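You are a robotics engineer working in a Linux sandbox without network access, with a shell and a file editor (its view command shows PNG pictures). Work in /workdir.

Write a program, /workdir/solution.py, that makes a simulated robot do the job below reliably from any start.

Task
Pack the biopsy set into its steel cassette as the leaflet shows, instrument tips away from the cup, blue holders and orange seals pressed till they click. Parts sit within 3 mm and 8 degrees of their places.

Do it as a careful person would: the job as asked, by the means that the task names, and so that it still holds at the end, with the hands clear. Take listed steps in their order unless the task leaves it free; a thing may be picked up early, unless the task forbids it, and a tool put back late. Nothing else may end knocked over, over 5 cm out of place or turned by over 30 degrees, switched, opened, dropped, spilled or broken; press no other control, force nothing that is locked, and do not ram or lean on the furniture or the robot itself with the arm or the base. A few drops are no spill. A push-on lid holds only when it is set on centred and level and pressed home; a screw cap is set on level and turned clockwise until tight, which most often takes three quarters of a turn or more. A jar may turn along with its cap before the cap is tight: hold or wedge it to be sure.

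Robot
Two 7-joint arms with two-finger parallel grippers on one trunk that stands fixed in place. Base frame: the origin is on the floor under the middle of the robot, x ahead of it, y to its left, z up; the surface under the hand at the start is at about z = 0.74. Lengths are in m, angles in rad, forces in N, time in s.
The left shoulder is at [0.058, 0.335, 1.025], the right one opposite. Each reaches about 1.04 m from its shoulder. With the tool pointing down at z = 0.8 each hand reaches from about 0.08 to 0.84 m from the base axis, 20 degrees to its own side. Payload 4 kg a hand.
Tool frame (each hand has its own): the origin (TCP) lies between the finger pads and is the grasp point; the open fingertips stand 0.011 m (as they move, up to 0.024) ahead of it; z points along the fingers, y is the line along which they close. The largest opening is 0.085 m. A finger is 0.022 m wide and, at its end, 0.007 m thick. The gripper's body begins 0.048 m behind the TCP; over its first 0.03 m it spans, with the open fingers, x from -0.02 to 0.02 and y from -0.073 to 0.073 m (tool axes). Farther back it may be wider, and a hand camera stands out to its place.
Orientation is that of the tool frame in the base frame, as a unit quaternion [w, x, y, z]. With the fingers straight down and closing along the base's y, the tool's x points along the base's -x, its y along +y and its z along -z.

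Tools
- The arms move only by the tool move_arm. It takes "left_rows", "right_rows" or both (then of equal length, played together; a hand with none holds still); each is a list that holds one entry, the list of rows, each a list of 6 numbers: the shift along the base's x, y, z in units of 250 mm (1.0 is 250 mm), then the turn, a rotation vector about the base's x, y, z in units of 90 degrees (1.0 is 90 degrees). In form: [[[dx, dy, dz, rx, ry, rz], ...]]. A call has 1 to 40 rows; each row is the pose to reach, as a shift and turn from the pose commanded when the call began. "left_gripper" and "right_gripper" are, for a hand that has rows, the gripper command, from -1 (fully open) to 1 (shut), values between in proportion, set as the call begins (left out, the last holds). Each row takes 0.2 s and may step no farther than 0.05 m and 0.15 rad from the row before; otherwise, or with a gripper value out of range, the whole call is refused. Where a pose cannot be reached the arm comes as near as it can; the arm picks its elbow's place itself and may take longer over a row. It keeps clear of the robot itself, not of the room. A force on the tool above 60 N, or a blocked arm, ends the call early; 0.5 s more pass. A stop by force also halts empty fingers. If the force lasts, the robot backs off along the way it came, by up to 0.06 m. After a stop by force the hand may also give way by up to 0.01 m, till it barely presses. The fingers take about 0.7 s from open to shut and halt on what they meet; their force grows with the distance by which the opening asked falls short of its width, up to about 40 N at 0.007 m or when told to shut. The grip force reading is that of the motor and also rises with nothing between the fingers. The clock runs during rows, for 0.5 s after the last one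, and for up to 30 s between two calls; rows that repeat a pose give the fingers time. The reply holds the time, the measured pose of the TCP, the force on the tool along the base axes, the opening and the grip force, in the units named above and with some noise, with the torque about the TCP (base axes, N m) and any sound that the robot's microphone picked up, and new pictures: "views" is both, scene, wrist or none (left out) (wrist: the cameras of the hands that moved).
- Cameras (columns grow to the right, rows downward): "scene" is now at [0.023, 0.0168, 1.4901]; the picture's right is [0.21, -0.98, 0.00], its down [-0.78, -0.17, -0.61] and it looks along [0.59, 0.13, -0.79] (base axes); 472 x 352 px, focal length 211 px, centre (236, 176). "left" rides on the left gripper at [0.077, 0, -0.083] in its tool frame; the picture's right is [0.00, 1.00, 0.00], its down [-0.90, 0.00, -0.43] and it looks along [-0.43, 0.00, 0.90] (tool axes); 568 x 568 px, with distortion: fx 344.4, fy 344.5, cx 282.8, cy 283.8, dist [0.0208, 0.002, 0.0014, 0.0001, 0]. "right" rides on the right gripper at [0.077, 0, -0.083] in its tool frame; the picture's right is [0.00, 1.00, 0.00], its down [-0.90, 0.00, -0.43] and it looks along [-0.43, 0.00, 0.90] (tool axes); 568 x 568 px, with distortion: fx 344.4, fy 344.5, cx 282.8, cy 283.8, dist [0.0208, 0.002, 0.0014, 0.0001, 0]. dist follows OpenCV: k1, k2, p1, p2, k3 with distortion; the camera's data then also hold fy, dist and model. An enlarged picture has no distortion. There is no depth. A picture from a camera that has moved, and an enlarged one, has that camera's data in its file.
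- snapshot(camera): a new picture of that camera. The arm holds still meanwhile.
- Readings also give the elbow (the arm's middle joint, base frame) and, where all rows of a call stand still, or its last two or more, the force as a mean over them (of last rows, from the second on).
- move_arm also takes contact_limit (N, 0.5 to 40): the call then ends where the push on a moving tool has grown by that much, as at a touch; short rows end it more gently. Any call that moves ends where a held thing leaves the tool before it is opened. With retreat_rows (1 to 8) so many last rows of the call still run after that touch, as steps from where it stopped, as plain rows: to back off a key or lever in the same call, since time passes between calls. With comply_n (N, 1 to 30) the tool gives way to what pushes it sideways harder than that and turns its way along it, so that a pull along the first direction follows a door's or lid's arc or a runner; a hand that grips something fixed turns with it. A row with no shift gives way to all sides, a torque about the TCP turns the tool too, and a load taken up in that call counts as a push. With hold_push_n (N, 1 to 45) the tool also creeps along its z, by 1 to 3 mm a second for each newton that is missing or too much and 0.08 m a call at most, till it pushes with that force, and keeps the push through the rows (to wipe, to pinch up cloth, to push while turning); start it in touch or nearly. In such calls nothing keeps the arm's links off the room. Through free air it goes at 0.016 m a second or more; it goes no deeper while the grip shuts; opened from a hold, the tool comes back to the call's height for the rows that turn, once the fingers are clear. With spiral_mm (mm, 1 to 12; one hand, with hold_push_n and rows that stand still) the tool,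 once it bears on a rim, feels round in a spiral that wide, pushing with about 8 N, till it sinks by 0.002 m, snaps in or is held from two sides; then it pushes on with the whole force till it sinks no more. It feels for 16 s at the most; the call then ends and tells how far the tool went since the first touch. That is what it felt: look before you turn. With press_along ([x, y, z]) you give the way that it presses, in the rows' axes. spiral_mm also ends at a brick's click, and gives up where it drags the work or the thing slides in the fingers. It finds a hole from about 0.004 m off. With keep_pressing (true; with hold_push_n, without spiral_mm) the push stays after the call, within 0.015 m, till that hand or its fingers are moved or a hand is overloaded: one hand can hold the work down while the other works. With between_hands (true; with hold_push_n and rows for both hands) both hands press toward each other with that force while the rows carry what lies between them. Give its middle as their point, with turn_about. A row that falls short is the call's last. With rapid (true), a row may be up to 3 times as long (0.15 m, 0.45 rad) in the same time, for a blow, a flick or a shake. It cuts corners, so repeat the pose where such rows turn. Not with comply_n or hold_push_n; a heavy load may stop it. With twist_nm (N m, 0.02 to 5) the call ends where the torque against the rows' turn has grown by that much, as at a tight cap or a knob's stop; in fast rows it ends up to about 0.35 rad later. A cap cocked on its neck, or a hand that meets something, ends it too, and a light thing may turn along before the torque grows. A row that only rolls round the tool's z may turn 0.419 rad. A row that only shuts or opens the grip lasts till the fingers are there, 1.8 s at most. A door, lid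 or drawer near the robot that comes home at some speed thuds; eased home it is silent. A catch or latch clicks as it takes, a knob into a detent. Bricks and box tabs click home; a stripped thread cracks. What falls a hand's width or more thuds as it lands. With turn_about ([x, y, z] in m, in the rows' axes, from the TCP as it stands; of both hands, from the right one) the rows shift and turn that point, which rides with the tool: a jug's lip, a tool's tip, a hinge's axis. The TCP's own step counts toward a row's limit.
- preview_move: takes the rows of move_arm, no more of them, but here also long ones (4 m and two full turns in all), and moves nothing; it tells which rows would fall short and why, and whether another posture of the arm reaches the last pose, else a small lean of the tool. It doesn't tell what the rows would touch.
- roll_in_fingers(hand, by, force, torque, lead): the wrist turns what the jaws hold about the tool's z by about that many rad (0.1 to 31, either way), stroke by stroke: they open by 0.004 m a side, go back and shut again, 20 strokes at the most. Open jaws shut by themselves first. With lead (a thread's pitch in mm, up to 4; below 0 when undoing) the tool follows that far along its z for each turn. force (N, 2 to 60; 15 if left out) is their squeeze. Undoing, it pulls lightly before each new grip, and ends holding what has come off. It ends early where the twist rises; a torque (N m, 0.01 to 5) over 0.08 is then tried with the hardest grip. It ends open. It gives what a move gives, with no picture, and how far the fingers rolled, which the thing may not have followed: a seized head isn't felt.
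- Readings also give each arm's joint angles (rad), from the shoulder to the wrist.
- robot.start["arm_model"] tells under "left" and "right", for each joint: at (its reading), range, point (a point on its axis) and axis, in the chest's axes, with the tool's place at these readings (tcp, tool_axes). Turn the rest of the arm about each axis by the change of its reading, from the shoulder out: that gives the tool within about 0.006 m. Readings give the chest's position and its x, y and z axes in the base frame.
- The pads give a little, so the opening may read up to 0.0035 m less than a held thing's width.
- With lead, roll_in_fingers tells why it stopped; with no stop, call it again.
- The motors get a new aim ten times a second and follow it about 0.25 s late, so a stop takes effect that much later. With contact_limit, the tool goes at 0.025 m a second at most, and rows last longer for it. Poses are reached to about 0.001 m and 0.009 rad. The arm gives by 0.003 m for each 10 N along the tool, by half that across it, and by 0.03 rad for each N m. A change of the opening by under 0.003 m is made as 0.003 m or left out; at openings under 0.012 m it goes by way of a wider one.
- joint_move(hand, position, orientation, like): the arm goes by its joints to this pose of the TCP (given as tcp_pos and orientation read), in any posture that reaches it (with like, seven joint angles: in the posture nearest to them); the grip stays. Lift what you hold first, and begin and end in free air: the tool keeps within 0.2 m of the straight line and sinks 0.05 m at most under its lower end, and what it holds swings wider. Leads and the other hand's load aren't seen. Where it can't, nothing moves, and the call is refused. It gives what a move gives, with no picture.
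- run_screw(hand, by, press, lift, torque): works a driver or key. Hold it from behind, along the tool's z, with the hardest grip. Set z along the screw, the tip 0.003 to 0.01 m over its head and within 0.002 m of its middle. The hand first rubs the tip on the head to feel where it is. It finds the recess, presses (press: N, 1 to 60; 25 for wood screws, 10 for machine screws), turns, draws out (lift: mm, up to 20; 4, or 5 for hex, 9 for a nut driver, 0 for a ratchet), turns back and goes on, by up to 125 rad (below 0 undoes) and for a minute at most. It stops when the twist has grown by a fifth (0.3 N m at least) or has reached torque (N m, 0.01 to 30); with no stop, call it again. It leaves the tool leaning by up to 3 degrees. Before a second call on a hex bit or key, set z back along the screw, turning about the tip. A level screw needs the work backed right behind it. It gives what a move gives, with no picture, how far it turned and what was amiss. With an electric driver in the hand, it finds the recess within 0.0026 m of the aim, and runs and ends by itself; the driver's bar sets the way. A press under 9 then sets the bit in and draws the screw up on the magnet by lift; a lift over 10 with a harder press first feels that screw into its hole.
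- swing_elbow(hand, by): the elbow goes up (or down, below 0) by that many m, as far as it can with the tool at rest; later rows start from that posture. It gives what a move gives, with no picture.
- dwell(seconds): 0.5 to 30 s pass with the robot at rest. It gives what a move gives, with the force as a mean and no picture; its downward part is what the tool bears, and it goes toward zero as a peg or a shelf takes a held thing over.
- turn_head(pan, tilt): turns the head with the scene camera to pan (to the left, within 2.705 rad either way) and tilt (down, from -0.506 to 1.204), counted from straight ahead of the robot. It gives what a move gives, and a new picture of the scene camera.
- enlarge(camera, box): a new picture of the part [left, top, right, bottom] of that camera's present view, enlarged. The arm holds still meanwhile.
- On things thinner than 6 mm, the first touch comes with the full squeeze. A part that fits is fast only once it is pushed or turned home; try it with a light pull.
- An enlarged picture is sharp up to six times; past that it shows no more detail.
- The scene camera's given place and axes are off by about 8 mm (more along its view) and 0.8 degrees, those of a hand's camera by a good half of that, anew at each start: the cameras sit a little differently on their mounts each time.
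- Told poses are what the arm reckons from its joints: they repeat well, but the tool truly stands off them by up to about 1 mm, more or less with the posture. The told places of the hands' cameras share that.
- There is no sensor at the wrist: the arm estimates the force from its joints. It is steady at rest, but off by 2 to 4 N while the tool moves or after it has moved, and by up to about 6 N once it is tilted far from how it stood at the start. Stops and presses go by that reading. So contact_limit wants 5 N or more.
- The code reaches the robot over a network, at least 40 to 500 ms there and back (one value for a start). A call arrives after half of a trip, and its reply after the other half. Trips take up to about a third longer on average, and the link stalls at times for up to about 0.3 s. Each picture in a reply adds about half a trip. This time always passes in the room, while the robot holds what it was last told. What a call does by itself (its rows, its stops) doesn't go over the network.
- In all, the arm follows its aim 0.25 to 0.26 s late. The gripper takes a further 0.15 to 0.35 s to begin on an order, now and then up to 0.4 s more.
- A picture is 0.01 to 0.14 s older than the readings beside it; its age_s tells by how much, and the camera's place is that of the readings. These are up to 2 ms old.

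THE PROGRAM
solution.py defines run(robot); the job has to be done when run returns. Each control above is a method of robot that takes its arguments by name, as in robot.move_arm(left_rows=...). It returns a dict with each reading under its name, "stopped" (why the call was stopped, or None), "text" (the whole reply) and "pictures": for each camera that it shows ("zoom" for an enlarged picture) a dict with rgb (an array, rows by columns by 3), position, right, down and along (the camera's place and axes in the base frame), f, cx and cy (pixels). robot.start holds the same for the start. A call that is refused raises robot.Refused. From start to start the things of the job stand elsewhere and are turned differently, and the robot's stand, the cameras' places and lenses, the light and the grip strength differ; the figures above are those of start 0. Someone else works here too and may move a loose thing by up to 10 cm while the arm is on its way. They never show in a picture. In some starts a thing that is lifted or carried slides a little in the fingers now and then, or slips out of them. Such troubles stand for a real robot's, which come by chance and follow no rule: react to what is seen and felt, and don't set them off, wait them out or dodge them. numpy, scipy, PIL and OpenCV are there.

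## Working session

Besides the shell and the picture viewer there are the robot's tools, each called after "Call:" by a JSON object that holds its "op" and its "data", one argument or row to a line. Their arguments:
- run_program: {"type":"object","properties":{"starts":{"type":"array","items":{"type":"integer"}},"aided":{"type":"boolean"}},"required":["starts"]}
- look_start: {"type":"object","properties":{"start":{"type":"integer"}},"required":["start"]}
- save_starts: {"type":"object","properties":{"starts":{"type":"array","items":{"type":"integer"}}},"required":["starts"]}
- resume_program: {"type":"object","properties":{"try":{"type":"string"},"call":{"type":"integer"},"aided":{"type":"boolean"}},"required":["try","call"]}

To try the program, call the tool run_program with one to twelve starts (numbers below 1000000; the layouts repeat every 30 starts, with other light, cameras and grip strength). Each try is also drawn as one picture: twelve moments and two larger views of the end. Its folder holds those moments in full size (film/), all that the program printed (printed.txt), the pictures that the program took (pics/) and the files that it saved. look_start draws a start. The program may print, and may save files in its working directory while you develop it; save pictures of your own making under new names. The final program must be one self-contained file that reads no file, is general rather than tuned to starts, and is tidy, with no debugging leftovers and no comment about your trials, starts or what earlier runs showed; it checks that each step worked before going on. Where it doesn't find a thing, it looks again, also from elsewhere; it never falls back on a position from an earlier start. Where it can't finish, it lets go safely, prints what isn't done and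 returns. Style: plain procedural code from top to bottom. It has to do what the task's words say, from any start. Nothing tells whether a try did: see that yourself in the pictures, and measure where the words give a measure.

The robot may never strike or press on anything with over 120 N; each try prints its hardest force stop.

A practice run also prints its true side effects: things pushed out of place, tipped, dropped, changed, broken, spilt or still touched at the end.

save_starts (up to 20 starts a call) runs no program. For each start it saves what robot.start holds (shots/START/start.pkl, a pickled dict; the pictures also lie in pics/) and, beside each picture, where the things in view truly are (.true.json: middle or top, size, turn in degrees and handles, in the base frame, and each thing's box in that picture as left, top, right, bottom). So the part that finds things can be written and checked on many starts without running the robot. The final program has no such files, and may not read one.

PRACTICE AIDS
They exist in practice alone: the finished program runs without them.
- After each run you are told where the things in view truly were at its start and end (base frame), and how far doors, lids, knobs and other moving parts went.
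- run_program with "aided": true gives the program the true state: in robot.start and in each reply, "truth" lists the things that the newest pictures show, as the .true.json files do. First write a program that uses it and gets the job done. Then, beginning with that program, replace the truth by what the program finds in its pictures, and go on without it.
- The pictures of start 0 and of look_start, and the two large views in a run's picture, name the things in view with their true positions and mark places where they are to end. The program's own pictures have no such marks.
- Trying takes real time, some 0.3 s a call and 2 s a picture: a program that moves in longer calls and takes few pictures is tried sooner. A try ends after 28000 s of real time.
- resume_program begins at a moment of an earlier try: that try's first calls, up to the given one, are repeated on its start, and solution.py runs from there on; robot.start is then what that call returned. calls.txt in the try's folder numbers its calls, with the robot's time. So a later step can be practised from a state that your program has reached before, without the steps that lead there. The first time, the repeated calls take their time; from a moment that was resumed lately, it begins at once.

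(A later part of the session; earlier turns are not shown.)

```bash
cd /workdir && cat src/a_base.py src/b_shapes.py src/c_arm.py
```

```text
"""Packs the biopsy set into its cassette in the order of the leaflet.

The hand cameras are first calibrated on the holes in the cassette's floor. Then each part is found by
fitting its shape to two pictures, gripped (and turned upright if need be), felt into its seat, pressed
home, and checked by its click or by sight.

Poses are 4 x 4 matrices in the base frame and lengths are in m; shapes are written in mm.
"""
import itertools
import pickle, time  #D

import cv2
import numpy as np
from scipy.optimize import least_squares
from scipy.spatial import ConvexHull, cKDTree
from scipy.spatial.transform import Rotation

MM = 0.001
X, Y, Z = np.eye(3)
HANDS = ("left", "right")
SIDE = {"left": 1, "right": -1}

# What is known at the moment:
#   reply, aim, clicks            the last readings, each hand's commanded pose, the count of clicks heard
#   lens, mount, skew, balance    each hand's camera as told, and the corrections of its pose and colours
#   cassette, board, leaflet      the poses of the fixtures
#   loose, held, packed           the parts on the table, in each hand and in the cassette
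#   refuted, doubts               sightings that proved false and grips that failed
state = {}


class Trouble(Exception):
    """A step did not work out and has to be tried afresh."""


def note(*words):  #D
    with open("log.txt", "a") as f:  #D
        print("%6.1f" % state.get("reply", {}).get("time", 0), "%5.0f" % time.process_time(), *words, file=f)  #D
def brief(pose):  #D
    return "%s %s" % (np.round(pose[:3, 3] / MM, 1).tolist(), np.round(np.degrees(rotvec(pose)), 1).tolist())  #D
TRUE = {"white bush": "white guide bush", "black bush": "black guide bush", "pink bush": "pink guide bush", "cup": "small steel cup", "vial": "steam indicator vial", "seal": "tamper seal", "block": "silicone guide block", "bar": "notched silicone bar", "lid": "cassette lid", "purple gauge": "depth gauge", "red probe": "ball probe", "green tamper": "tissue tamper", "yellow obturator": "blunt obturator"}  #D
def versus(name, pose):  #D
    c = SHAPES[name]["corners"]  #D
    centre = apply(pose, (c.max(0) + c.min(0)) / 2)  #D
    ts = [t for t in state.get("truth") or [] if t["name"] == TRUE[name]]  #D
    if not ts: return ""  #D
    t = min(ts, key=lambda t: length(centre - t["centre"]))  #D
    return "TRUE est-true %s yaw %s tilt %s (est %.1f)" % (np.round((centre - t["centre"]) / MM, 1).tolist(), t["yaw"], t["tilt"], angle_between(pose[:3, 2], Z))  #D
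# ---------------------------------------------------------------- geometry

def shift(x=0.0, y=0.0, z=0.0):
    pose = np.eye(4)
    pose[:3, 3] = x, y, z
    return pose


def spin(vector):
    pose = np.eye(4)
    pose[:3, :3] = cv2.Rodrigues(np.asarray(vector, float))[0]
    return pose


def turn(axis, degrees):
    return spin(axis * np.radians(degrees))


def rotvec(pose):
    return Rotation.from_matrix(pose[:3, :3]).as_rotvec()


def inverse(pose):
    return np.linalg.inv(pose)


def apply(pose, points):
    return points @ pose[:3, :3].T + pose[:3, 3]


def placed_at(pose, point):
    pose = pose.copy()
    pose[:3, 3] = point
    return pose


def length(vectors):
    return np.linalg.norm(vectors, axis=-1)


def unit(vectors):
    return vectors / np.maximum(length(vectors), 1e-12)[..., None]


def heading(vector):
    return np.degrees(np.arctan2(vector[1], vector[0]))


def angle_between(a, b):
    return np.degrees(np.arccos(np.clip(unit(a) @ unit(b), -1, 1)))


def nudge(step):
    """The small motion made of three shifts and a rotation vector."""
    return shift(*step[:3]) @ spin(step[3:6])


# ---------------------------------------------------------------- shapes: unions of convex solids

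def solid(corners):
    """A convex solid: corners, face planes and points along the edges (place, direction, two normals)."""
    corners = np.array(corners, float) * MM
    hull = ConvexHull(corners)
    spacing = np.clip(np.ptp(corners, axis=0).max() / 45, 1.2 * MM, 6 * MM)
    edges = []
    for facet, neighbours in enumerate(hull.neighbors):
        for k, neighbour in enumerate(neighbours):
            n1, n2 = hull.equations[[facet, neighbour], :3]
            if neighbour > facet and n1 @ n2 < 0.9999:
                a, b = corners[np.delete(hull.simplices[facet], k)]
                count = round(length(b - a) / spacing)
                edges += [(a + (b - a) * (i + 0.5) / count, unit(b - a), n1, n2) for i in range(count)]
    return {"corners": corners, "planes": np.unique(hull.equations.round(6), axis=0), "edges": np.array(edges)}


def box(x, y, z):
    return solid(list(itertools.product(x, y, z)))


def slab(x, y, half_x, half_y, z):
    return box((x - half_x, x + half_x), (y - half_y, y + half_y), z)


def drum(*rings, x=0, y=0):
    """A solid of revolution through rings of (radius, height)."""
    sides = 16 if rings[0][0] < 6 else 32
    angles = np.arange(sides) * 2 * np.pi / sides
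    return solid([(x + r * np.cos(a), y + r * np.sin(a), z) for r, z in rings for a in angles])


def disc(radius, z, x=0, y=0):
    """A circle on a surface: a seam or the rim of a hole."""
    return drum((radius, z - 0.04), (radius, z + 0.04), x=x, y=y)


def shape(*solids, colour=None):
    """Joins solids, the first of which bears the colour, and drops the edges along their joints."""
    kept = []
    for piece in solids:
        edges = piece["edges"]
        for neighbour in solids:
            for normal in (2, 3):
                probe = np.c_[edges[:, 0] + 0.2 * MM * edges[:, normal], np.ones(len(edges))]
                buried = (probe @ neighbour["planes"].T).max(axis=1) < 0.01 * MM
                edges = edges[~buried | (np.ptp(piece["corners"][:, 2]) < 0.1 * MM)]
        kept.append(edges)
    corners = np.vstack([piece["corners"] for piece in solids])
    return {"solids": solids, "edges": np.vstack(kept), "corners": corners, "colour": colour,
            "middle": solids[0]["corners"].mean(axis=0), "size": np.ptp(corners, axis=0).max()}


def tooth(left, right):
    profile = (left, 14), (right, 14), (right, 20), (right - 3, 23), (left + 3, 23), (left, 20)
    return solid([(x, y, z) for x, z in profile for y in (-6, 6)])


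def bush(colour):
    return shape(drum((6.5, 16), (6.5, 29)), drum((5, 0), (5, 16)), disc(1.6, 29), colour=colour)


def instrument(colour, *tip):
    return shape(drum((5, -32.3), (6.8, -30.2), (6.8, 30.2), (5, 32.3)), drum((3, -54), (3, 54)), *tip, colour=colour)


BLUE = (50, 100, 148)
SHAPES = {
    "block": shape(slab(0, 0, 36, 12, (0, 15)), *[disc(5.4, 15, x) for x in (-25, 0, 25)], colour=BLUE),
    "bar": shape(slab(0, 0, 62, 6, (0, 14)),
                 *[tooth(max(x - 11.3, -62), min(x + 11.3, 62)) for x in range(-60, 61, 30)], colour=BLUE),
    "red probe": instrument((150, 35, 35), drum((1.2, 54), (1.2, 64.5)), drum((2.4, 64.5), (2.4, 69))),
    "yellow obturator": instrument((190, 150, 30), drum((3, 54), (3, 61), (1.2, 69))),
    "green tamper": instrument((35, 115, 55), drum((2, 54), (2, 65)), drum((4.9, 65), (4.9, 69))),
    "purple gauge": instrument((105, 70, 140), drum((4.5, 55), (4.5, 59.2)), drum((1, 59.2), (1, 69))),
    "white bush": bush((210, 206, 200)),
    "black bush": bush((36, 36, 36)),
    "pink bush": bush((158, 104, 120)),
    "vial": shape(drum((7.7, 21.5), (7.7, 32)), drum((7, 0), (6.7, 21.5)), colour=(95, 67, 48)),
    "cup": shape(drum((17.8, 0), (17.4, 28)), disc(15.15, 28), disc(17.8, 3.7), colour=(130, 130, 130)),
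    "seal": shape(drum((9, 0), (9, 15.5), (7.5, 17)), disc(3.7, 0), colour=(160, 85, 36)),
    "lid": shape(slab(0, 0, 29.4, 6.2, (3, 21)), slab(0, 0, 118.3, 73, (0, 3)), slab(0, 0, 114, 69, (2.96, 3.04)),
                 *[disc(r, 3, x) for r in (4.2, 8.65) for x in (-130, 130)], colour=(50, 103, 105)),
    "floor": shape(slab(0, 0, 73, 118, (-4, 0)), slab(0, 78, 65.5, 9.2, (0, 4)), slab(0, -6, 65.5, 9.2, (0, 4)),
                   slab(-24, -86, 39.5, 15.4, (0, 4)), drum((21.3, 0), (21.3, 5.3), x=42, y=-74),
                   drum((10, 0), (10, 9.3), x=-20, y=-50)),
    "walls": shape(*[piece for s in (-1, 1) for piece in (
        slab(71.5 * s, 0, 1.5, 118, (0, 35.5)), slab(0, 116.5 * s, 70, 1.5, (0, 35.5)),
        slab(0, 130 * s, 14, 12, (27, 33)), drum((3.3, 33), (3.3, 46), (2.1, 49.3), y=130 * s))]),
    "board": shape(slab(0, 0, 170, 290, (0, 8)), slab(25, -225, 11, 51, (8, 18)), slab(-47, -226, 13, 13, (8, 18)),
                   slab(-116.5, 221, 6, 65, (8, 31)), slab(-32, 221, 6, 65, (8, 31)),
                   *[piece for s in (-1, 1) for piece in (
                       slab(-83, 68 * s, 48, 4, (8, 16)), slab(80, 122 * s, 25, 3, (8, 16)),
                       slab(3, 88 * s, 3, 14, (8, 16)), slab(157, 88 * s, 3, 14, (8, 16)))]),
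    "leaflet": shape(box((0, 297), (-210, 210), (-1, 0)), box((13, 83), (-155.5, -45.5), (-0.04, 0.04)),
                     *[slab(54, 101 * s, 46, 100, (-0.04, 0.04)) for s in (-1, 1)]),
    "table": shape(slab(0, 0, 900, 1200, (-50, 0)), slab(680, 0, 300, 1200, (0, 150))),
    "finger": shape(box((-11, 11), (0, 7.5), (-38, 0)),
                    solid([(x, y, z) for x in (-11, 11) for y, z in ((7, -2), (13.5, -7), (14.5, -40), (7, -40))]),
                    solid([(x * w, y, z) for x in (-1, 1) for w, y, z in (
                        (14, 7, -38), (14, 16, -38), (14, 33, -46), (20, 48, -100), (20, 7, -100))])),
    "palm": shape(slab(0, 0, 20, 42, (-92, -48)), drum((43, -380), (43, -92)), slab(-43, 0, 13, 22, (-125, -78)),
                  slab(81, 0, 19, 24, (-118, -79)), slab(60, 0, 22, 48, (-182, -120))),
}
INSTRUMENTS = ("purple gauge", "green tamper", "yellow obturator", "red probe")
BUSHES = ("white bush", "black bush", "pink bush")
GREY = ("cup", "white bush")
KIND = {"block": "block", "bar": "bar", **dict.fromkeys(INSTRUMENTS, "instrument"), **dict.fromkeys(BUSHES, "bush"),
        "vial": "vial", "cup": "cup", "lid": "lid", "seal": "seal"}

# The ways a kind of part can rest, the right way up first, and the turn after which each looks the same.
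UPRIGHT, LYING, ON_SIDE, INVERTED = np.eye(4), turn(Y, 90), turn(X, 90), turn(X, 180)
RESTS = {"block": [(UPRIGHT, 180), (ON_SIDE, 360), (INVERTED, 180)],
         "bar": [(UPRIGHT, 180), (ON_SIDE, 360), (INVERTED, 180)],
         "instrument": [(LYING, 360)],
         "bush": [(UPRIGHT, 1), (turn(Y, 86), 360), (INVERTED, 1)],
         "vial": [(UPRIGHT, 1), (turn(Y, 87), 360), (INVERTED, 1)],
         "cup": [(UPRIGHT, 1), (LYING, 360), (INVERTED, 1)],
         "seal": [(UPRIGHT, 1), (LYING, 360), (INVERTED, 1)],
         "lid": [(UPRIGHT, 180)]}


def seat(x, y, z, orientation=UPRIGHT):
    return shift(x * MM, y * MM, z * MM) @ orientation


# The leaflet's steps: each part and its place in the cassette.
TIP_LEFT = turn(Z, 90) @ LYING
STEPS = [("block", seat(-24, -86, 0)), ("bar", seat(0, 78, 0)), ("bar", seat(0, -6, 0)),
         *[(name, seat(x, 36, 17, TIP_LEFT)) for name, x in zip(INSTRUMENTS, (45, 15, -15, -45))],
         *[(name, seat(x, -86, 4)) for name, x in zip(BUSHES, (-49, -24, 1))],
         ("vial", seat(-20, -50, 0)), ("cup", seat(42, -74, 0)), ("lid", seat(0, 0, 35.5, turn(Z, 90))),
         ("seal", seat(0, 130, 38.5)), ("seal", seat(0, -130, 38.5))]
CLICKING = ("block", "bar", "seal")
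PUSH_FITS = CLICKING + BUSHES

# Heights over the seated place (mm): where a part meets its seat, where the hand aims while it feels
# for the seat, and under which the part has found it.
ENTRY = {"block": (4, -4, 2.6), "bar": (4, -4, 2.6), "instrument": (9, -1, 4.5), "bush": (11, -1, 9.6),
         "vial": (9.3, -1, 4.6), "cup": (5.3, -2.7, 2.6), "lid": (14, -1, 7), "seal": (11, 3, 6.2)}


# ---------------------------------------------------------------- the arms

UPPER_ARM, FOREARM, WRIST = 0.421, 0.3145, 0.3095
JOINT_SIGNS = {"left": np.array([-1, 1, 1, 1, 1, 1, 1]), "right": np.array([1, 1, -1, 1, -1, 1, -1])}
DOWN = turn(X, 180)


def shoulder(hand):
    return np.array([0.06, 0.335 * SIDE[hand], 1.025])


def other(hand):
    return "left" if hand == "right" else "right"


def nearer_hand(point):
    return "left" if point[1] > 0 else "right"


def tool_from_joints(hand, joints):
    a = joints * JOINT_SIGNS[hand]
    pose = shift(*shoulder(hand))
    for i, link in enumerate((UPPER_ARM, FOREARM, WRIST)):
        pose = pose @ spin(Z * a[2 * i]) @ spin(Y * a[2 * i + 1]) @ shift(z=link)
    return pose @ spin(Z * (a[6] + np.pi))


def postures(hand, tools):
    """Elbow-up joint angles for many tool poses, and how strained each is (inf: out of reach)."""
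    span = tools[:, :3, 3] - WRIST * tools[:, :3, 2] - shoulder(hand)
    distance = length(span)
    bend = np.arccos(np.clip((distance ** 2 - UPPER_ARM ** 2 - FOREARM ** 2) / (2 * UPPER_ARM * FOREARM), -1, 1))
    clear_of_trunk = span[:, 0] > 0.14 + 0.55 * np.clip(-span[:, 1] * SIDE[hand] - 0.4, 0, 0.3)
    joints, least = np.zeros((len(tools), 7)), np.full(len(tools), np.inf)
    for swivel in (0 * bend, 0 * bend + 0.6, 0 * bend - 0.6):
        ahead, aside = FOREARM * np.sin(bend) * np.cos(swivel), FOREARM * np.sin(bend) * np.sin(swivel)
        out = np.sqrt(np.maximum(length(span[:, :2]) ** 2 - aside ** 2, 1e-6))
        pan = np.arctan2(span[:, 1], span[:, 0]) - np.arctan2(aside, out)
        pitch = np.arctan2(out, span[:, 2]) - np.arctan2(ahead, UPPER_ARM + FOREARM * np.cos(bend))
        forearm = Rotation.from_euler("ZYZ", np.c_[pan, pitch, swivel]) * Rotation.from_rotvec(np.outer(bend, Y))
        m = (forearm.inv().as_matrix() @ tools[:, :3, :3] * [-1, -1, 1]).transpose(1, 2, 0)
        twist, roll = np.arctan2(m[1, 2], m[0, 2]), np.arctan2(m[2, 1], -m[2, 0])
        flex = np.arccos(np.clip(m[2, 2], -1, 1))
        excess = np.maximum(np.c_[0.8 - bend, flex - 1.7, 0.5 - flex, abs(twist) - 1.5, abs(roll) - 2.2], 0)
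        cost = excess @ [4, 3, 6, 1.5, 2] + 0.4 * abs(swivel) + 0.05 * abs(roll)
        better = (cost < least) & (distance > 0.29) & (distance < 0.72) & clear_of_trunk
        better &= (np.abs(np.c_[flex, twist, roll, pan]) < [1.95, 2.6, 2.8, 1.9]).all(axis=1)
        joints[better], least[better] = np.c_[pan, pitch, swivel, bend, twist, flex, roll][better], cost[better]
    return joints * JOINT_SIGNS[hand], least


def strain(hand, tool):
    return postures(hand, tool[None])[1][0]


def within_reach(hand, tool):
    """Draws a pose in toward the shoulder where it would stretch the arm straight."""
    span = tool[:3, 3] - WRIST * tool[:3, 2] - shoulder(hand)
    excess = length(span[:2]) - np.sqrt(max(0.722 ** 2 - span[2] ** 2, 0))
    return shift(*-max(excess, 0) * unit(span[:2])) @ tool


def tool_pose(hand):
    w, x, y, z = state["reply"][hand + "_orientation"]
    return shift(*state["reply"][hand + "_tcp_pos"]) @ spin(Rotation.from_quat([x, y, z, w]).as_rotvec())


def opening(hand):
    return state["reply"][hand + "_gripper_width"]


def force(hand):
    return np.array(state["reply"][hand + "_ft_force"])


def held_pose(hand):
    return tool_pose(hand) @ state["held"][hand]["pose"]


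def check_grips():
    """Notices a part that has left the fingers, and notes the ground below as the place to look for it."""
    for hand, held in list(state["held"].items()):
        if MM < opening(hand) < held["width"] - 6 * MM:
            state["reply"] = state["robot"].dwell(seconds=1)
            held["width"] = opening(hand)
        if opening(hand) <= MM:
            pose = stood(held["name"], RESTS[KIND[held["name"]]][0][0], middle_of(held["name"], held_pose(hand)))
            del state["held"][hand]
            if not state["held"]:
                state["loose"].append({"name": held["name"], "pose": pose, "quality": 1, "leeway": 0.1})
                note("LOST", held["name"])  #D
                raise Trouble("it slipped out of the fingers")


def take_reply(hand, reply, target):
    """Keeps the readings and the commanded pose; tells whether the call ran to its end."""
    state["reply"] = reply
    sounds = " ".join(line for line in reply["text"].splitlines() if line.startswith("heard"))
    state["clicks"] += sounds.count("snap") + sounds.count("click") - sounds.count("pop")
    complete = not reply["stopped"] and "out of reach" not in reply["text"]
    state["aim"][hand] = target if complete else tool_pose(hand)
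    extra = [l[:230] for l in reply["text"].splitlines() if not l.startswith(("time", "left_", "right_", "chest", "head ", "left joints", "right joints"))]  #D
    note("    ", hand[0], brief(tool_pose(hand) @ DOWN), "err", np.round((tool_pose(hand) - target)[:3, 3] / MM, 1).tolist(), "F", force(hand).tolist(), "w", opening(hand), reply[hand + "_grasp_force"], *extra)  #D
    check_grips()
    return complete


def move(hand, *targets, width=None, step=0.04, rest=0, **options):
    """Moves in straight lines through the targets; the fingers set off for the width at once."""
    path = [state["aim"][hand]]
    for target in targets or path[:1]:
        last = path[-1]
        way, swing = (target - last)[:3, 3], rotvec(target @ inverse(last))
        count = int(max(length(way) / step, length(swing) / 0.13)) + 1
        path += [placed_at(spin(swing * share) @ last, last[:3, 3] + way * share)
                 for share in np.arange(1, count + 1) / count]
    path += path[-1:] * rest
    if width is not None:
        options[hand + "_gripper"] = float(np.clip(1 - 2 * width / 0.085, -1, 1))
    while len(path) > 1:
        rows = []
        for pose in path[1:41]:
            rows.append([*(pose - path[0])[:3, 3] / 0.25, *rotvec(pose @ inverse(path[0])) / (np.pi / 2)])
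            if length(rows[-1][3:]) > 1.5:
                break
        path = path[len(rows):]
        options[hand + "_rows"] = [np.array(rows).tolist()]
        if not take_reply(hand, state["robot"].move_arm(**options), path[0]):
            return False
    return True


def swing_to(hand, target):
    """Goes to a pose in free air by the joints."""
    x, y, z, w = Rotation.from_matrix(target[:3, :3]).as_quat().tolist()
    reply = state["robot"].joint_move(hand=hand, position=target[:3, 3].tolist(), orientation=[w, x, y, z],
                                      like=postures(hand, target[None])[0][0].tolist())
    return take_reply(hand, reply, target)


def outward(hand, point, lean, roll=0, sideways=0):
    """A tool orientation that leans away from the shoulder, with the camera on the far side."""
    return turn(Z, heading(point - shoulder(hand))) @ turn(Y, -lean) @ turn(X, sideways) @ turn(Z, roll) @ DOWN


# ---------------------------------------------------------------- keeping clear of things

def fingertip(width):
    """How far ahead of the TCP the fingertips stand."""
    return np.interp(width, [0, 0.036, 0.06, 0.085], [0.024, 0.023, 0.019, 0.0108])


def fingers(tool, width):
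    return [("finger", tool @ turn(Z, angle) @ shift(0, width / 2, fingertip(width))) for angle in (0, 180)]


def skin(name, spacing):
    """Points spread over the surface of a shape."""
    points = [SHAPES[name]["corners"], SHAPES[name]["edges"][::2, 0]]
    for piece in SHAPES[name]["solids"]:
        ranges = [np.arange(values.min() + spacing / 2, values.max(), spacing) for values in piece["corners"].T]
        grid = np.stack(np.meshgrid(*ranges), axis=-1).reshape(-1, 3)
        heights = grid @ piece["planes"][:, :3].T + piece["planes"][:, 3]
        height, normal = heights.max(axis=1), piece["planes"][heights.argmax(axis=1), :3]
        points.append((grid - height[:, None] * normal)[(height < 0) & (height > -spacing)])
    return np.vstack(points)


# Close points across the fingertip keep a thin wall from passing between them.
TIP_LINES = [np.linspace((x, *a), (x, *b), 16) * MM
             for x in (-11, 11) for a, b in (((0, 0), (7.5, 0)), ((7, -2), (13.5, -7)))]
FINGER_SKIN, PALM_SKIN = np.vstack([skin("finger", 7 * MM), *TIP_LINES]), skin("palm", 14 * MM)


def gripper_points(width):
    return np.vstack([PALM_SKIN] + [apply(pose, FINGER_SKIN) for _, pose in fingers(np.eye(4), width)])


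def fixtures():
    frames = {"table": "board", "board": "board", "floor": "cassette", "walls": "cassette", "leaflet": "leaflet"}
    return [(name, state[frame]) for name, frame in frames.items() if frame in state]


def packed_things():
    return [(name, state["cassette"] @ pose) for name, pose in state["packed"]]


def surroundings(but=None):
    return fixtures() + packed_things() + [(part["name"], part["pose"]) for part in state["loose"] if part is not but]


def obstacles(things):
    """The things' solids, each drawn down to the ground: bounding boxes and planes."""
    bounds, planes = [], []
    for name, pose in things:
        for piece in SHAPES[name]["solids"]:
            corners, normals = apply(pose, piece["corners"]), piece["planes"][:, :3] @ pose[:3, :3].T
            normals[:, 2] = np.maximum(normals[:, 2], 0)
            normals = np.vstack([unit(normals[length(normals) > 0.05]), Z])
            bounds.append([[*corners.min(axis=0)[:2], 0], corners.max(axis=0)])
            planes.append((normals.T, (corners @ normals.T).max(axis=0)))
    return np.array(bounds).reshape(-1, 2, 3) + [[-15 * MM], [15 * MM]], planes


def gaps(points, solids):
    """How far the points stay from each solid near them; below zero they are inside."""
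    bounds, planes = solids
    result = [15 * MM]
    for i in np.flatnonzero(((bounds[:, 0] < points.max(axis=0)) & (bounds[:, 1] > points.min(axis=0))).all(axis=1)):
        near = points[points[:, 2] < bounds[i, 1, 2]]
        near = near[((near > bounds[i, 0]) & (near < bounds[i, 1])).all(axis=1)]
        if len(near):
            result.append((near @ planes[i][0] - planes[i][1]).max(axis=1).min())
    return np.array(result)


def safe_way(hand, target, width):
    """Waypoints to a pose that turn the tool as its joints would and pass over or in front of things."""
    start = state["aim"][hand]
    begin, end = np.array(state["reply"][hand + "_joint angles"]), postures(hand, target[None])[0][0]
    count = int(max(length((target - start)[:3, 3]) / 0.03, np.abs(end - begin).max() / 0.15,
                    length(rotvec(target @ inverse(start))) / 0.11)) + 2
    first, last = (rotvec(pose @ inverse(tool_from_joints(hand, joints)))
                   for pose, joints in ((start, begin), (target, end)))
    way = np.array([placed_at(spin(first * (1 - s) + last * s) @ tool_from_joints(hand, begin * (1 - s) + end * s),
                              (start * (1 - s) + target * s)[:3, 3]) for s in np.linspace(0, 1, count)])
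    body, idle = gripper_points(max(width, opening(hand))), other(hand)
    if hand in state["held"]:
        held = state["held"][hand]
        body = np.vstack([body, apply(held["pose"], SHAPES[held["name"]]["edges"][:, 0])])
    things = surroundings() + [("palm", tool_pose(idle)), *fingers(tool_pose(idle), opening(idle))]
    solids = obstacles(things + ([(state["held"][idle]["name"], held_pose(idle))] if idle in state["held"] else []))
    for rise, back in sorted(itertools.product(np.arange(0, 0.33, 0.015), (0, 0.06, 0.12, 0.2)), key=sum):
        raised = way.copy()
        raised[:, 2, 3] = np.maximum(way[:, 2, 3], way[:, 2, 3].min() + rise)
        detour = raised.copy()
        detour[:, 0, 3] = np.minimum(way[:, 0, 3], way[:, 0, 3].max() - back)
        path = [within_reach(hand, pose) for pose in (raised[0], *detour, raised[-1])]
        if all(gaps(apply((a + b) / 2, body), solids).min() > 7 * MM and gaps(apply(b, body), solids).min() > 7 * MM
               for a, b in zip(path[:1] + path, path)):
            way = [b for a, b in zip([start] + path, path) if not np.allclose(a, b, atol=1e-5)]
            pauses = [[b] * 2 * int(b[2, 3] > a[2, 3] + 5 * MM) for a, b in ((start, path[0]), (target, path[-1]))]
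            return pauses[0] + way + pauses[1] + [target]
    raise Trouble("no clear way")


def travel(hand, target, width=None):
    """Brings a hand through free air to a pose."""
    way = safe_way(hand, target, width or 0)
    if not move(hand, *way, width=width):
        if state["reply"]["stopped"]:
            raise Trouble("stopped on the way")
        note("    short of the way, going by joints")  #D
        above = shift(z=0.07) @ target
        if not (move(hand, shift(z=0.07) @ tool_pose(hand)) and swing_to(hand, above) and move(hand, target)):
            raise Trouble("out of reach")


def park(hand):
    spot = np.array([0.36, 0.52 * SIDE[hand], 1.03])
    if length(tool_pose(hand)[:3, 3] - spot) > 0.02:
        travel(hand, placed_at(outward(hand, spot, -5), spot))
```

```bash
cd /workdir && cat src/d_cam.py && sed -n 1,150p src/e_see.py
```

```text
# ---------------------------------------------------------------- the hand cameras

TABLE_HEIGHT, FLOOR_HEIGHT = 0.74, 0.012
HOLE_PITCH, HOLE_ROWS, ROWS_UNDER_RIBS = 11 * MM, np.array([5, 9]), (0, 8)

# The tool's lean, roll and sideways tilt (degrees), the cassette's distance and how far aside it is in the picture.
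CALIBRATION_VIEWS = ((25, 0, 0, 0.33, 0), (22, 80, 0, 0.27, 0), (12, 130, 0, 0.3, 0), (32, 0, 22, 0.25, 0),
                     (20, 0, 0, 0.28, -0.4), (20, 0, 0, 0.28, 0.4), (32, 0, -22, 0.27, 0), (18, -85, 0, 0.26, 0))


def told_camera(picture):
    axes = np.array([picture["right"], picture["down"], picture["along"]]).T
    return shift(*picture["position"]) @ spin(Rotation.from_matrix(axes).as_rotvec())


def project(view, points):
    local = apply(inverse(view["camera"]), points)
    return view["centre"] + view["f"] * local[..., :2] / np.maximum(local[..., 2:], 1e-3)


def cast(view, pixels, height):
    """Where the rays through these pixels meet a level plane."""
    pixels = np.atleast_2d(pixels)
    rays = np.c_[(pixels - view["centre"]) / view["f"], np.ones(len(pixels))] @ view["camera"][:3, :3].T
    eye = view["camera"][:3, 3]
    return eye + rays * (height - eye[2]) / np.minimum(rays[:, 2:], -0.05)


def rectify(view, image, plane, half, pixel):
    """The picture as it falls on the x-y plane of a pose; that origin is the middle pixel."""
    count = np.round(np.multiply(half, [1, 1]) / pixel).astype(int)
    cells = np.array([[pixel, 0, -count[0] * pixel], [0, pixel, -count[1] * pixel], [0, 0, 0], [0, 0, 1]])
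    lens = np.array([[view["f"], 0, view["centre"][0]], [0, view["f"], view["centre"][1]], [0, 0, 1]])
    excess = pixel / pixel_size(view, plane[:3, 3])
    if excess > 1.3:
        image = cv2.GaussianBlur(image, (0, 0), 0.4 * excess)
    return cv2.warpPerspective(image, lens @ (inverse(view["camera"]) @ plane)[:3] @ cells, tuple(2 * count + 1),
                               flags=cv2.INTER_LINEAR | cv2.WARP_INVERSE_MAP, borderMode=cv2.BORDER_REPLICATE)


def pixel_size(view, point):
    return length(point - view["camera"][:3, 3]) / view["f"]


def photo(hand, point, half):
    """Lets the arm come to rest and takes an enlarged picture that reaches `half` to each side of a point."""
    state["reply"] = state["robot"].dwell(seconds=0.7)
    lens = state["lens"][hand]
    size = len(lens["rgb"])
    whole = {"camera": tool_pose(hand) @ state["mount"][hand] @ state["skew"][hand],
             "f": lens["f"], "centre": np.array([lens["cx"], lens["cy"]])}
    reach = np.clip(half * lens["f"] / apply(inverse(whole["camera"]), point)[2], size / 12, size / 2 - 4)
    middle = np.clip(project(whole, point), reach + 1, size - reach - 1)
    box = np.round([*middle - reach, *middle + reach]).astype(int).tolist()
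    reply = state["robot"].enlarge(camera=hand, box=box)
    state["truth"] = reply.get("truth")  #D
    picture = reply["pictures"]["zoom"]
    told = told_camera(picture)
    view = {"rgb": picture["rgb"] * state["balance"][hand], "told": told, "camera": told @ state["skew"][hand],
            "f": picture["f"], "centre": np.array([picture["cx"], picture["cy"]]),
            "tool": tool_pose(hand), "width": opening(hand)}
    state["shots"] = state.get("shots", 0) + 1  #D
    view["n"] = state["shots"]  #D
    pickle.dump({**view, "hand": hand, "rgb": picture["rgb"], "balance": state["balance"][hand], "time": state["reply"]["time"], "state": {k: state[k] for k in state if k not in ("robot", "reply", "lens")}}, open("v%03d.pkl" % view["n"], "wb"))  #D
    note("    photo", view["n"], hand)  #D
    return view


def camera_at(hand, orientation, eye):
    """The tool pose that brings the hand's camera to a point."""
    return placed_at(orientation, eye - apply(orientation, state["mount"][hand][:3, 3]))


def photo_from(hand, eye, spot, half):
    """Pictures a spot with the camera about at a point, as squarely as reach and room allow."""
    park(other(hand))
    options = []
    for lean, back in itertools.product(range(-17, 54, 5), (-0.12, -0.08, -0.04, 0, 0.04, 0.08, 0.14)):
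        tool = camera_at(hand, outward(hand, eye, lean), eye - back * X)
        askance = angle_between(apply(inverse(tool @ state["mount"][hand]), spot), np.array([0, -0.2, 1]))
        cost = strain(hand, tool) + abs(lean - 18) / 30 + (askance / 22) ** 4 + 25 * abs(back)
        options.append((cost, len(options), tool))
    for cost, _, tool in sorted(options):
        if cost < np.inf and gaps(apply(tool, gripper_points(0.085)), obstacles(surroundings())).min() > 12 * MM:
            travel(hand, tool, width=0.085)
            return photo(hand, spot, half)
    raise Trouble("out of sight")


def floor_holes(view, floor, half, contrast=0.25):
    """Small round dark spots of like size in the plane of the cassette's floor, as points of that plane."""
    pixel = 0.35 * MM
    grey = cv2.GaussianBlur(rectify(view, view["rgb"].mean(axis=2), floor, half, pixel), (0, 0), 0.8)
    ground = cv2.morphologyEx(grey, cv2.MORPH_CLOSE, cv2.getStructuringElement(cv2.MORPH_ELLIPSE, (15, 15)))
    dark = 1 - grey / (ground + 1)
    _, _, stats, centres = cv2.connectedComponentsWithStats((dark > contrast).astype(np.uint8))
    wide, high, area = stats[:, 2:].T
    good = (area > 12) & (area < 130) & (np.abs(wide - high) <= 2) & (area > 0.62 * wide * high)
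    good &= area > 0.5 * np.percentile([0, *area[good]], 75)
    return np.c_[(centres[good] - np.array(grey.shape[::-1]) // 2) * pixel, np.zeros(good.sum())]


def grid_points(spots):
    """The spots that have two neighbours at the pitch of the grid and none nearer."""
    if len(spots) < 12:
        return spots[:0]
    distances = cKDTree(spots).query(spots, 3)[0][:, 1:]
    return spots[(np.abs(distances / HOLE_PITCH - 1) < 0.11).all(axis=1)]


def match_holes(view, floor):
    """Pairs the holes in a picture with the grid: their places on the floor and their pixels."""
    spots = grid_points(floor_holes(view, floor, (0.085, 0.125)))
    if len(spots) < 12:
        return None
    cells = spots[:, :2] / HOLE_PITCH
    seed = cells[np.argmin(length(cells - np.median(cells, axis=0)))]
    lattice = cells - seed + np.round(seed)
    for reach in (2.5, 4, 6, 9, 25):
        fits = (length(cells - seed) < reach) & (length(lattice - np.round(lattice)) < 0.25)
        if fits.sum() >= 12:
            warp = cv2.findHomography(cells[fits], np.round(lattice[fits]))[0]
            lattice = lattice if warp is None else cv2.perspectiveTransform(cells[None], warp)[0]
    index, fits = np.round(lattice), length(lattice - np.round(lattice)) < 0.1
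    best, best_score = None, 10
    for slip in itertools.product(range(-2, 3), repeat=2):
        holes = np.c_[(index - slip) * HOLE_PITCH, np.zeros(len(index))]
        kept = fits & (np.abs(index - slip) <= HOLE_ROWS).all(axis=1) & ~np.isin((index - slip)[:, 1], ROWS_UNDER_RIBS)
        kept &= ~hidden(apply(floor, holes), view["camera"][:3, 3], [("walls", floor)])
        score = kept.sum() - 2 * length(seed - np.round(seed) + slip)
        if score > best_score:
            best, best_score = (holes[kept], project(view, apply(floor, spots[kept]))), score
    return best


def find_cassette(hand):
    """Looks for the perforated floor from several places, till a picture shows all of it. Returns its rough pose."""
    for x, y in ((0.65, 0.02), (0.65, 0.25), (0.65, -0.15), (0.47, 0.05)):
        floor = shift(x, y, TABLE_HEIGHT + FLOOR_HEIGHT)
        for half in (0.24, 0.18):
            view = photo_from(hand, floor[:3, 3] + [-0.05, 0, 0.368], floor[:3, 3], half)
            spots = max((grid_points(floor_holes(view, floor, 0.26, contrast)) for contrast in (0.15, 0.25)), key=len)
            pairs = cKDTree(spots).query_pairs(1.15 * HOLE_PITCH, output_type="ndarray")
            if len(pairs) < 20:
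                break
            links = (spots[pairs[:, 1]] - spots[pairs[:, 0]]) @ [1, 1j, 0]
            square = spin(Z * np.angle((links ** 4).sum()) / 4)
            spots = spots[length(spots - np.median(spots, axis=0)) < 0.14]
            bounds = np.percentile(apply(inverse(square), spots), [2, 98], axis=0)
            floor = floor @ square @ shift(*bounds.mean(axis=0))
            note("floor", len(spots), np.round(np.ptp(bounds, axis=0)[:2] / np.median(abs(links)), 1).tolist(), brief(floor))  #D
            if (np.ptp(bounds, axis=0)[:2] / np.median(abs(links)) > 2 * HOLE_ROWS - 1.5).all():
                return floor
    raise Trouble("the cassette is not to be seen")


def calibrate(hand):
    """Finds how the camera sits on its hand, and the cassette's pose, from views of the floor's holes."""
    floor, sights, guess = state["cassette"], [], np.zeros(10)
    spread = np.array([5 * MM] * 3 + [0.01] * 3 + [0.02, 0.02, 5 * MM, 0.1])

    def floor_for(x):
        return floor @ shift(*x[6:9]) @ spin(Z * x[9])

    def misfit(x):
        errors = [(project({**view, "camera": view["told"] @ nudge(x)}, apply(floor_for(x), holes)) - pixels).ravel()
                  * pixel_size(view, floor[:3, 3]) / MM / np.sqrt(len(holes)) for view, holes, pixels in sights]
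        return np.concatenate(errors + [0.1 * x / spread])

    for lean, roll, sideways, distance, aside in CALIBRATION_VIEWS:
        for extra in (0, 6, 12, 18):
            orientation = outward(hand, floor[:3, 3], lean + extra, roll, sideways)
            sight = apply(orientation @ placed_at(state["mount"][hand], 0), unit(np.array([aside, -0.12, 1])))
            tool = camera_at(hand, orientation, floor[:3, 3] - distance * sight)
            if strain(hand, tool) < 2.5:
                break
        else:
            continue
        travel(hand, tool)
        view = photo(hand, floor[:3, 3], 0.125)
        match = match_holes(view, floor_for(guess))
        if match is not None:
            sights.append((view, *match))
            guess = least_squares(misfit, guess, loss="soft_l1", f_scale=0.02, x_scale=spread).x
            state["skew"][hand] = nudge(guess)
            note("calib", len(match[0]), np.round(guess / MM, 1).tolist(), "rms", np.round(np.sqrt((misfit(guess)[:-10] ** 2).sum() / len(sights)), 3))  #D
    if len(sights) < 4:
        raise Trouble("too few views of the cassette's floor")
    state["cassette"] = floor_for(guess)
    view = {**sights[0][0], "camera": sights[0][0]["told"] @ state["skew"][hand]}
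    steel = np.median(rectify(view, view["rgb"], state["cassette"], (0.05, 0.09), MM).reshape(-1, 3), axis=0)
    state["balance"][hand] = state["balance"][hand] * steel.mean() / steel
    note("cassette", brief(state["cassette"]), "steel", steel, "skew", brief(state["skew"][hand]))  #D


def sight_cassette(view):
    """Corrects the cassette's pose by the holes that a near view shows."""
    floor = state["cassette"]
    spots = floor_holes(view, floor, (0.064, 0.108))
    slip = np.angle(np.exp(2j * np.pi * spots / HOLE_PITCH).sum(axis=0)) / (2 * np.pi) * HOLE_PITCH
    holes = np.round((spots - slip) / HOLE_PITCH) * HOLE_PITCH
    near = length(spots - slip - holes) < 2.5 * MM
    holes, pixels = holes[near], project(view, apply(floor, spots[near]))

    def floor_for(x):
        return floor @ shift(*x[:3] * MM) @ turn(Z, x[3])

    def errors(x):
        return (apply(inverse(floor_for(x)), cast(view, pixels, floor_for(x)[2, 3])) - holes)[:, :2] / MM

    if len(holes) >= 8:
        x = least_squares(lambda x: np.r_[errors(x).ravel(), x * [0.02, 0.02, 0.5, 0.15]], [*slip / MM, 0],
                          loss="cauchy", f_scale=0.2).x
        agreeing = np.sum(length(errors(x)) < 0.35)
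        note("    cassette", len(holes), agreeing, np.round(x, 2).tolist())  #D
        if agreeing >= max(8, len(holes) / 2):
            state["cassette"] = floor_for(x)


# ---------------------------------------------------------------- finding things in pictures

# The quality of a fit is the share of a shape's edges that the pictures show.
POOR_FIT, FAIR_FIT, GOOD_FIT, FINE_FIT = 0.42, 0.48, 0.6, 0.72


def hidden(points, eye, things):
    """Which points these things keep from the eye's sight."""
    covered = np.zeros(len(points), bool)
    for name, pose in things:
        local = apply(inverse(pose), points)
        sight = apply(inverse(pose), eye) - local
        for piece in SHAPES[name]["solids"]:
            normals, offsets = piece["planes"][:, :3].T, piece["planes"][:, 3]
            rate = sight @ normals + 1e-12
            crossing = -(local @ normals + offsets + 0.15 * MM) / rate
            covered |= np.where(rate > 0, crossing, 1).min(axis=1) > np.where(rate < 0, crossing, 0).max(axis=1)
    return covered


def in_sight(view, points, things):
    pixels = project(view, points)
    seen = ((pixels > 4) & (pixels < len(view["rgb"]) - 5)).all(axis=1)
    seen[seen] = ~hidden(points[seen], view["camera"][:3, 3], [*things, *fingers(view["tool"], view["width"])])
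    return seen


def outline(view, name, pose):
    """The points of a shape's outline and creases that a view shows, and the edges' directions there."""
    points, directions, n1, n2 = SHAPES[name]["edges"].transpose(1, 0, 2)
    sight = apply(inverse(pose), view["camera"][:3, 3]) - points
    faces = (n1 * sight).sum(axis=1) > 0, (n2 * sight).sum(axis=1) > 0
    shown = (faces[0] != faces[1]) | (faces[0] & ((n1 * n2).sum(axis=1) < 0.5))
    points, directions = apply(pose, points[shown]), directions[shown] @ pose[:3, :3].T
    shown = ~hidden(points, view["camera"][:3, 3], [(name, pose)])
    return points[shown], directions[shown]


def edge_offsets(view, pixels, normals, reach):
    """How far along its normal each pixel's edge lies, within `reach` pixels, and how distinct it is."""
    stride = max(reach / 6, 0.5)
    steps = np.arange(-9, 10) * stride
    image = cv2.GaussianBlur(view["rgb"], (0, 0), max(0.6, 0.7 * stride))
    along = np.c_[-normals[:, 1], normals[:, 0]] * stride
    profile = sum(cv2.remap(image, np.float32((pixels + k * along)[:, None] + steps[:, None] * normals[:, None]),
                            None, cv2.INTER_LINEAR, borderMode=cv2.BORDER_REPLICATE) for k in (-2, 0, 2)) / 3
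    slope = length(profile[:, 2:] - profile[:, :-2]) / (length(profile.mean(axis=1))[:, None] + 40)
    before, at, after = slope[:, :-2], slope[:, 1:-1], slope[:, 2:]
    peaks = np.where((at >= before) & (at > after), at, 0)
    best = (peaks / (peaks + 0.08) * np.exp(-(steps[2:-2] / stride / 7) ** 2)).argmax(axis=1)
    before, at, after, peak = (a[np.arange(len(best)), best] for a in (before, at, after, peaks))
    offsets = steps[2:-2][best] + 0.5 * stride * (after - before) / np.maximum(2 * at - before - after, 1e-6)
    return np.clip(offsets, -8 * stride, 8 * stride), peak ** 2 / (peak ** 2 + 0.03 ** 2)


def refine(views, name, pose, slack, reaches=(4, 2.5, 1.5, 1), axes=np.eye(4), screens=()):
    """Draws a shape onto the edges in the views. Returns its pose and the share of its edges found.

    slack tells how far it may be off along the axes (mm) and about them (degrees).
    """
    slack = np.array(slack) * ([MM] * 3 + [np.pi / 180] * 3)
    frame, start, total = placed_at(axes, apply(pose, SHAPES[name]["middle"])), pose, np.zeros(6)
    for reach in reaches:
        rows, missing, lever = [], 0, placed_at(axes, apply(pose, SHAPES[name]["middle"]))
        for view in views:
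            points, directions = outline(view, name, pose)
            seen = in_sight(view, points, screens)
            points, directions, missing = points[seen], directions[seen], missing + np.sum(~seen)
            if len(points) < 12:
                continue
            pixels, scale = project(view, points), pixel_size(view, frame[:3, 3]) / MM
            normals = unit(project(view, points + MM * directions) - pixels) @ [[0, 1], [-1, 0]]
            offsets, weights = edge_offsets(view, pixels, normals, reach / scale)
            nudged = [apply(lever @ nudge(step) @ inverse(lever), points) for step in np.eye(6) * 1e-5]
            slopes = [((project(view, moved) - pixels) * normals).sum(axis=1) for moved in nudged]
            rows.append(np.c_[np.transpose(slopes) * 1e5 * scale * slack, offsets * scale, weights,
                              np.full(len(points), max(0.25, 0.7 * scale))])
        if not rows:
            return pose, 0.0
        rows = np.vstack(rows)
        slopes, offsets, weights, fine = rows[:, :6], *rows[:, 6:].T
        step = np.zeros(6)
        for tolerance in (0.6 * reach, 0.4 * reach, 0.25 * reach, 0.2 * reach):
            trust = weights / (1 + ((offsets - slopes @ step) / tolerance) ** 2) ** 2 / tolerance ** 2 * 30 / len(rows)
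            step = np.linalg.solve(slopes.T * trust @ slopes + np.eye(6), slopes.T * trust @ offsets - total)
        total += step
        pose = frame @ nudge(total * slack) @ inverse(frame) @ start
    return pose, np.sum(weights * np.exp(-((offsets - slopes @ step) / (2 * fine)) ** 2)) / (len(rows) + 0.25 * missing)


def refine_closely(views, name, pose, slack, **options):
    """The same; an instrument has few edges across it, so it is also tried slid along its axis."""
    slides = (0, -2, 2, -4, 4) if name in INSTRUMENTS else (0,)
    return max((refine(views, name, pose @ shift(z=slide * MM), slack, **options) for slide in slides),
               key=lambda fit: fit[1])


def likeness(rgb, colour):
    """How well pixels match a colour, from 0 to 1; shade counts for little."""
    wanted = np.log(np.float32(colour) + 10)
    excess = np.log(np.maximum(rgb, 0) + 10) - wanted
    shade = excess.mean(axis=-1)
    hue = length(excess - shade[..., None]) / (0.07 + 0.3 * length(wanted - wanted.mean()))
    return np.exp(-hue ** 2 - (shade / 0.6) ** 2)


def colour_match(view, name, pose):
    """How well the coloured solid of a part agrees with the picture."""
    part = SHAPES[name]
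    points = apply(pose, part["middle"] + 0.7 * (part["solids"][0]["edges"][:, 0] - part["middle"]))
    pixels = project(view, points[in_sight(view, points, [])]).round().astype(int)
    return likeness(view["rgb"][pixels[:, 1], pixels[:, 0]], part["colour"]).mean() if len(pixels) else 0.0


def ground_at(point, name=None):
    """The height at which a part rests there: on its stand, the cassette's rim or floor, the board or the table."""
    x, y, _ = apply(inverse(state["board"]), point) / MM
    if name in INSTRUMENTS and abs(x + 74) < 15 and abs(y - 221) < 60:
        level = 17.7
    elif name == "lid" and abs(x + 83) < 40 and abs(y) < 40:
        level = 16
    elif abs(x - 80) < 70 and abs(y) < 115:
        level = 47.5 if name == "lid" else 12
    else:
        level = 8 if abs(x) < 170 and abs(y) < 290 else 0
    return state["board"][2, 3] + level * MM


def stood(name, orientation, spot):
    """The pose of a shape that stands on the ground with its middle over a spot."""
    middle, corners = (apply(orientation, SHAPES[name][key]) for key in ("middle", "corners"))
    return placed_at(orientation, [*(spot - middle)[:2], ground_at(spot, name) - corners[:, 2].min()])


def stood_in_line(view, name, orientation, pixel):
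    """The same, with its middle on the ray through a pixel."""
    pose = stood(name, orientation, cast(view, pixel, state["board"][2, 3] + 15 * MM)[0])
    return stood(name, orientation, cast(view, pixel, apply(pose, SHAPES[name]["middle"])[2])[0])


def raised(view, name, pose, rise):
    """A pose moved along the line of sight until it is higher by so much."""
    ray = view["camera"][:3, 3] - middle_of(name, pose)
    return shift(*ray / ray[2] * rise) @ pose


def edge_field(view, plane, half, pixel):
    """The strength and direction of the edges on a plane, as two channels of the doubled angle."""
    image = np.log(cv2.GaussianBlur(rectify(view, view["rgb"], plane, half, pixel), (0, 0), 0.7) + 25)
    slope = (cv2.Sobel(image, cv2.CV_32F, 1, 0) + 1j * cv2.Sobel(image, cv2.CV_32F, 0, 1)) / 8
```

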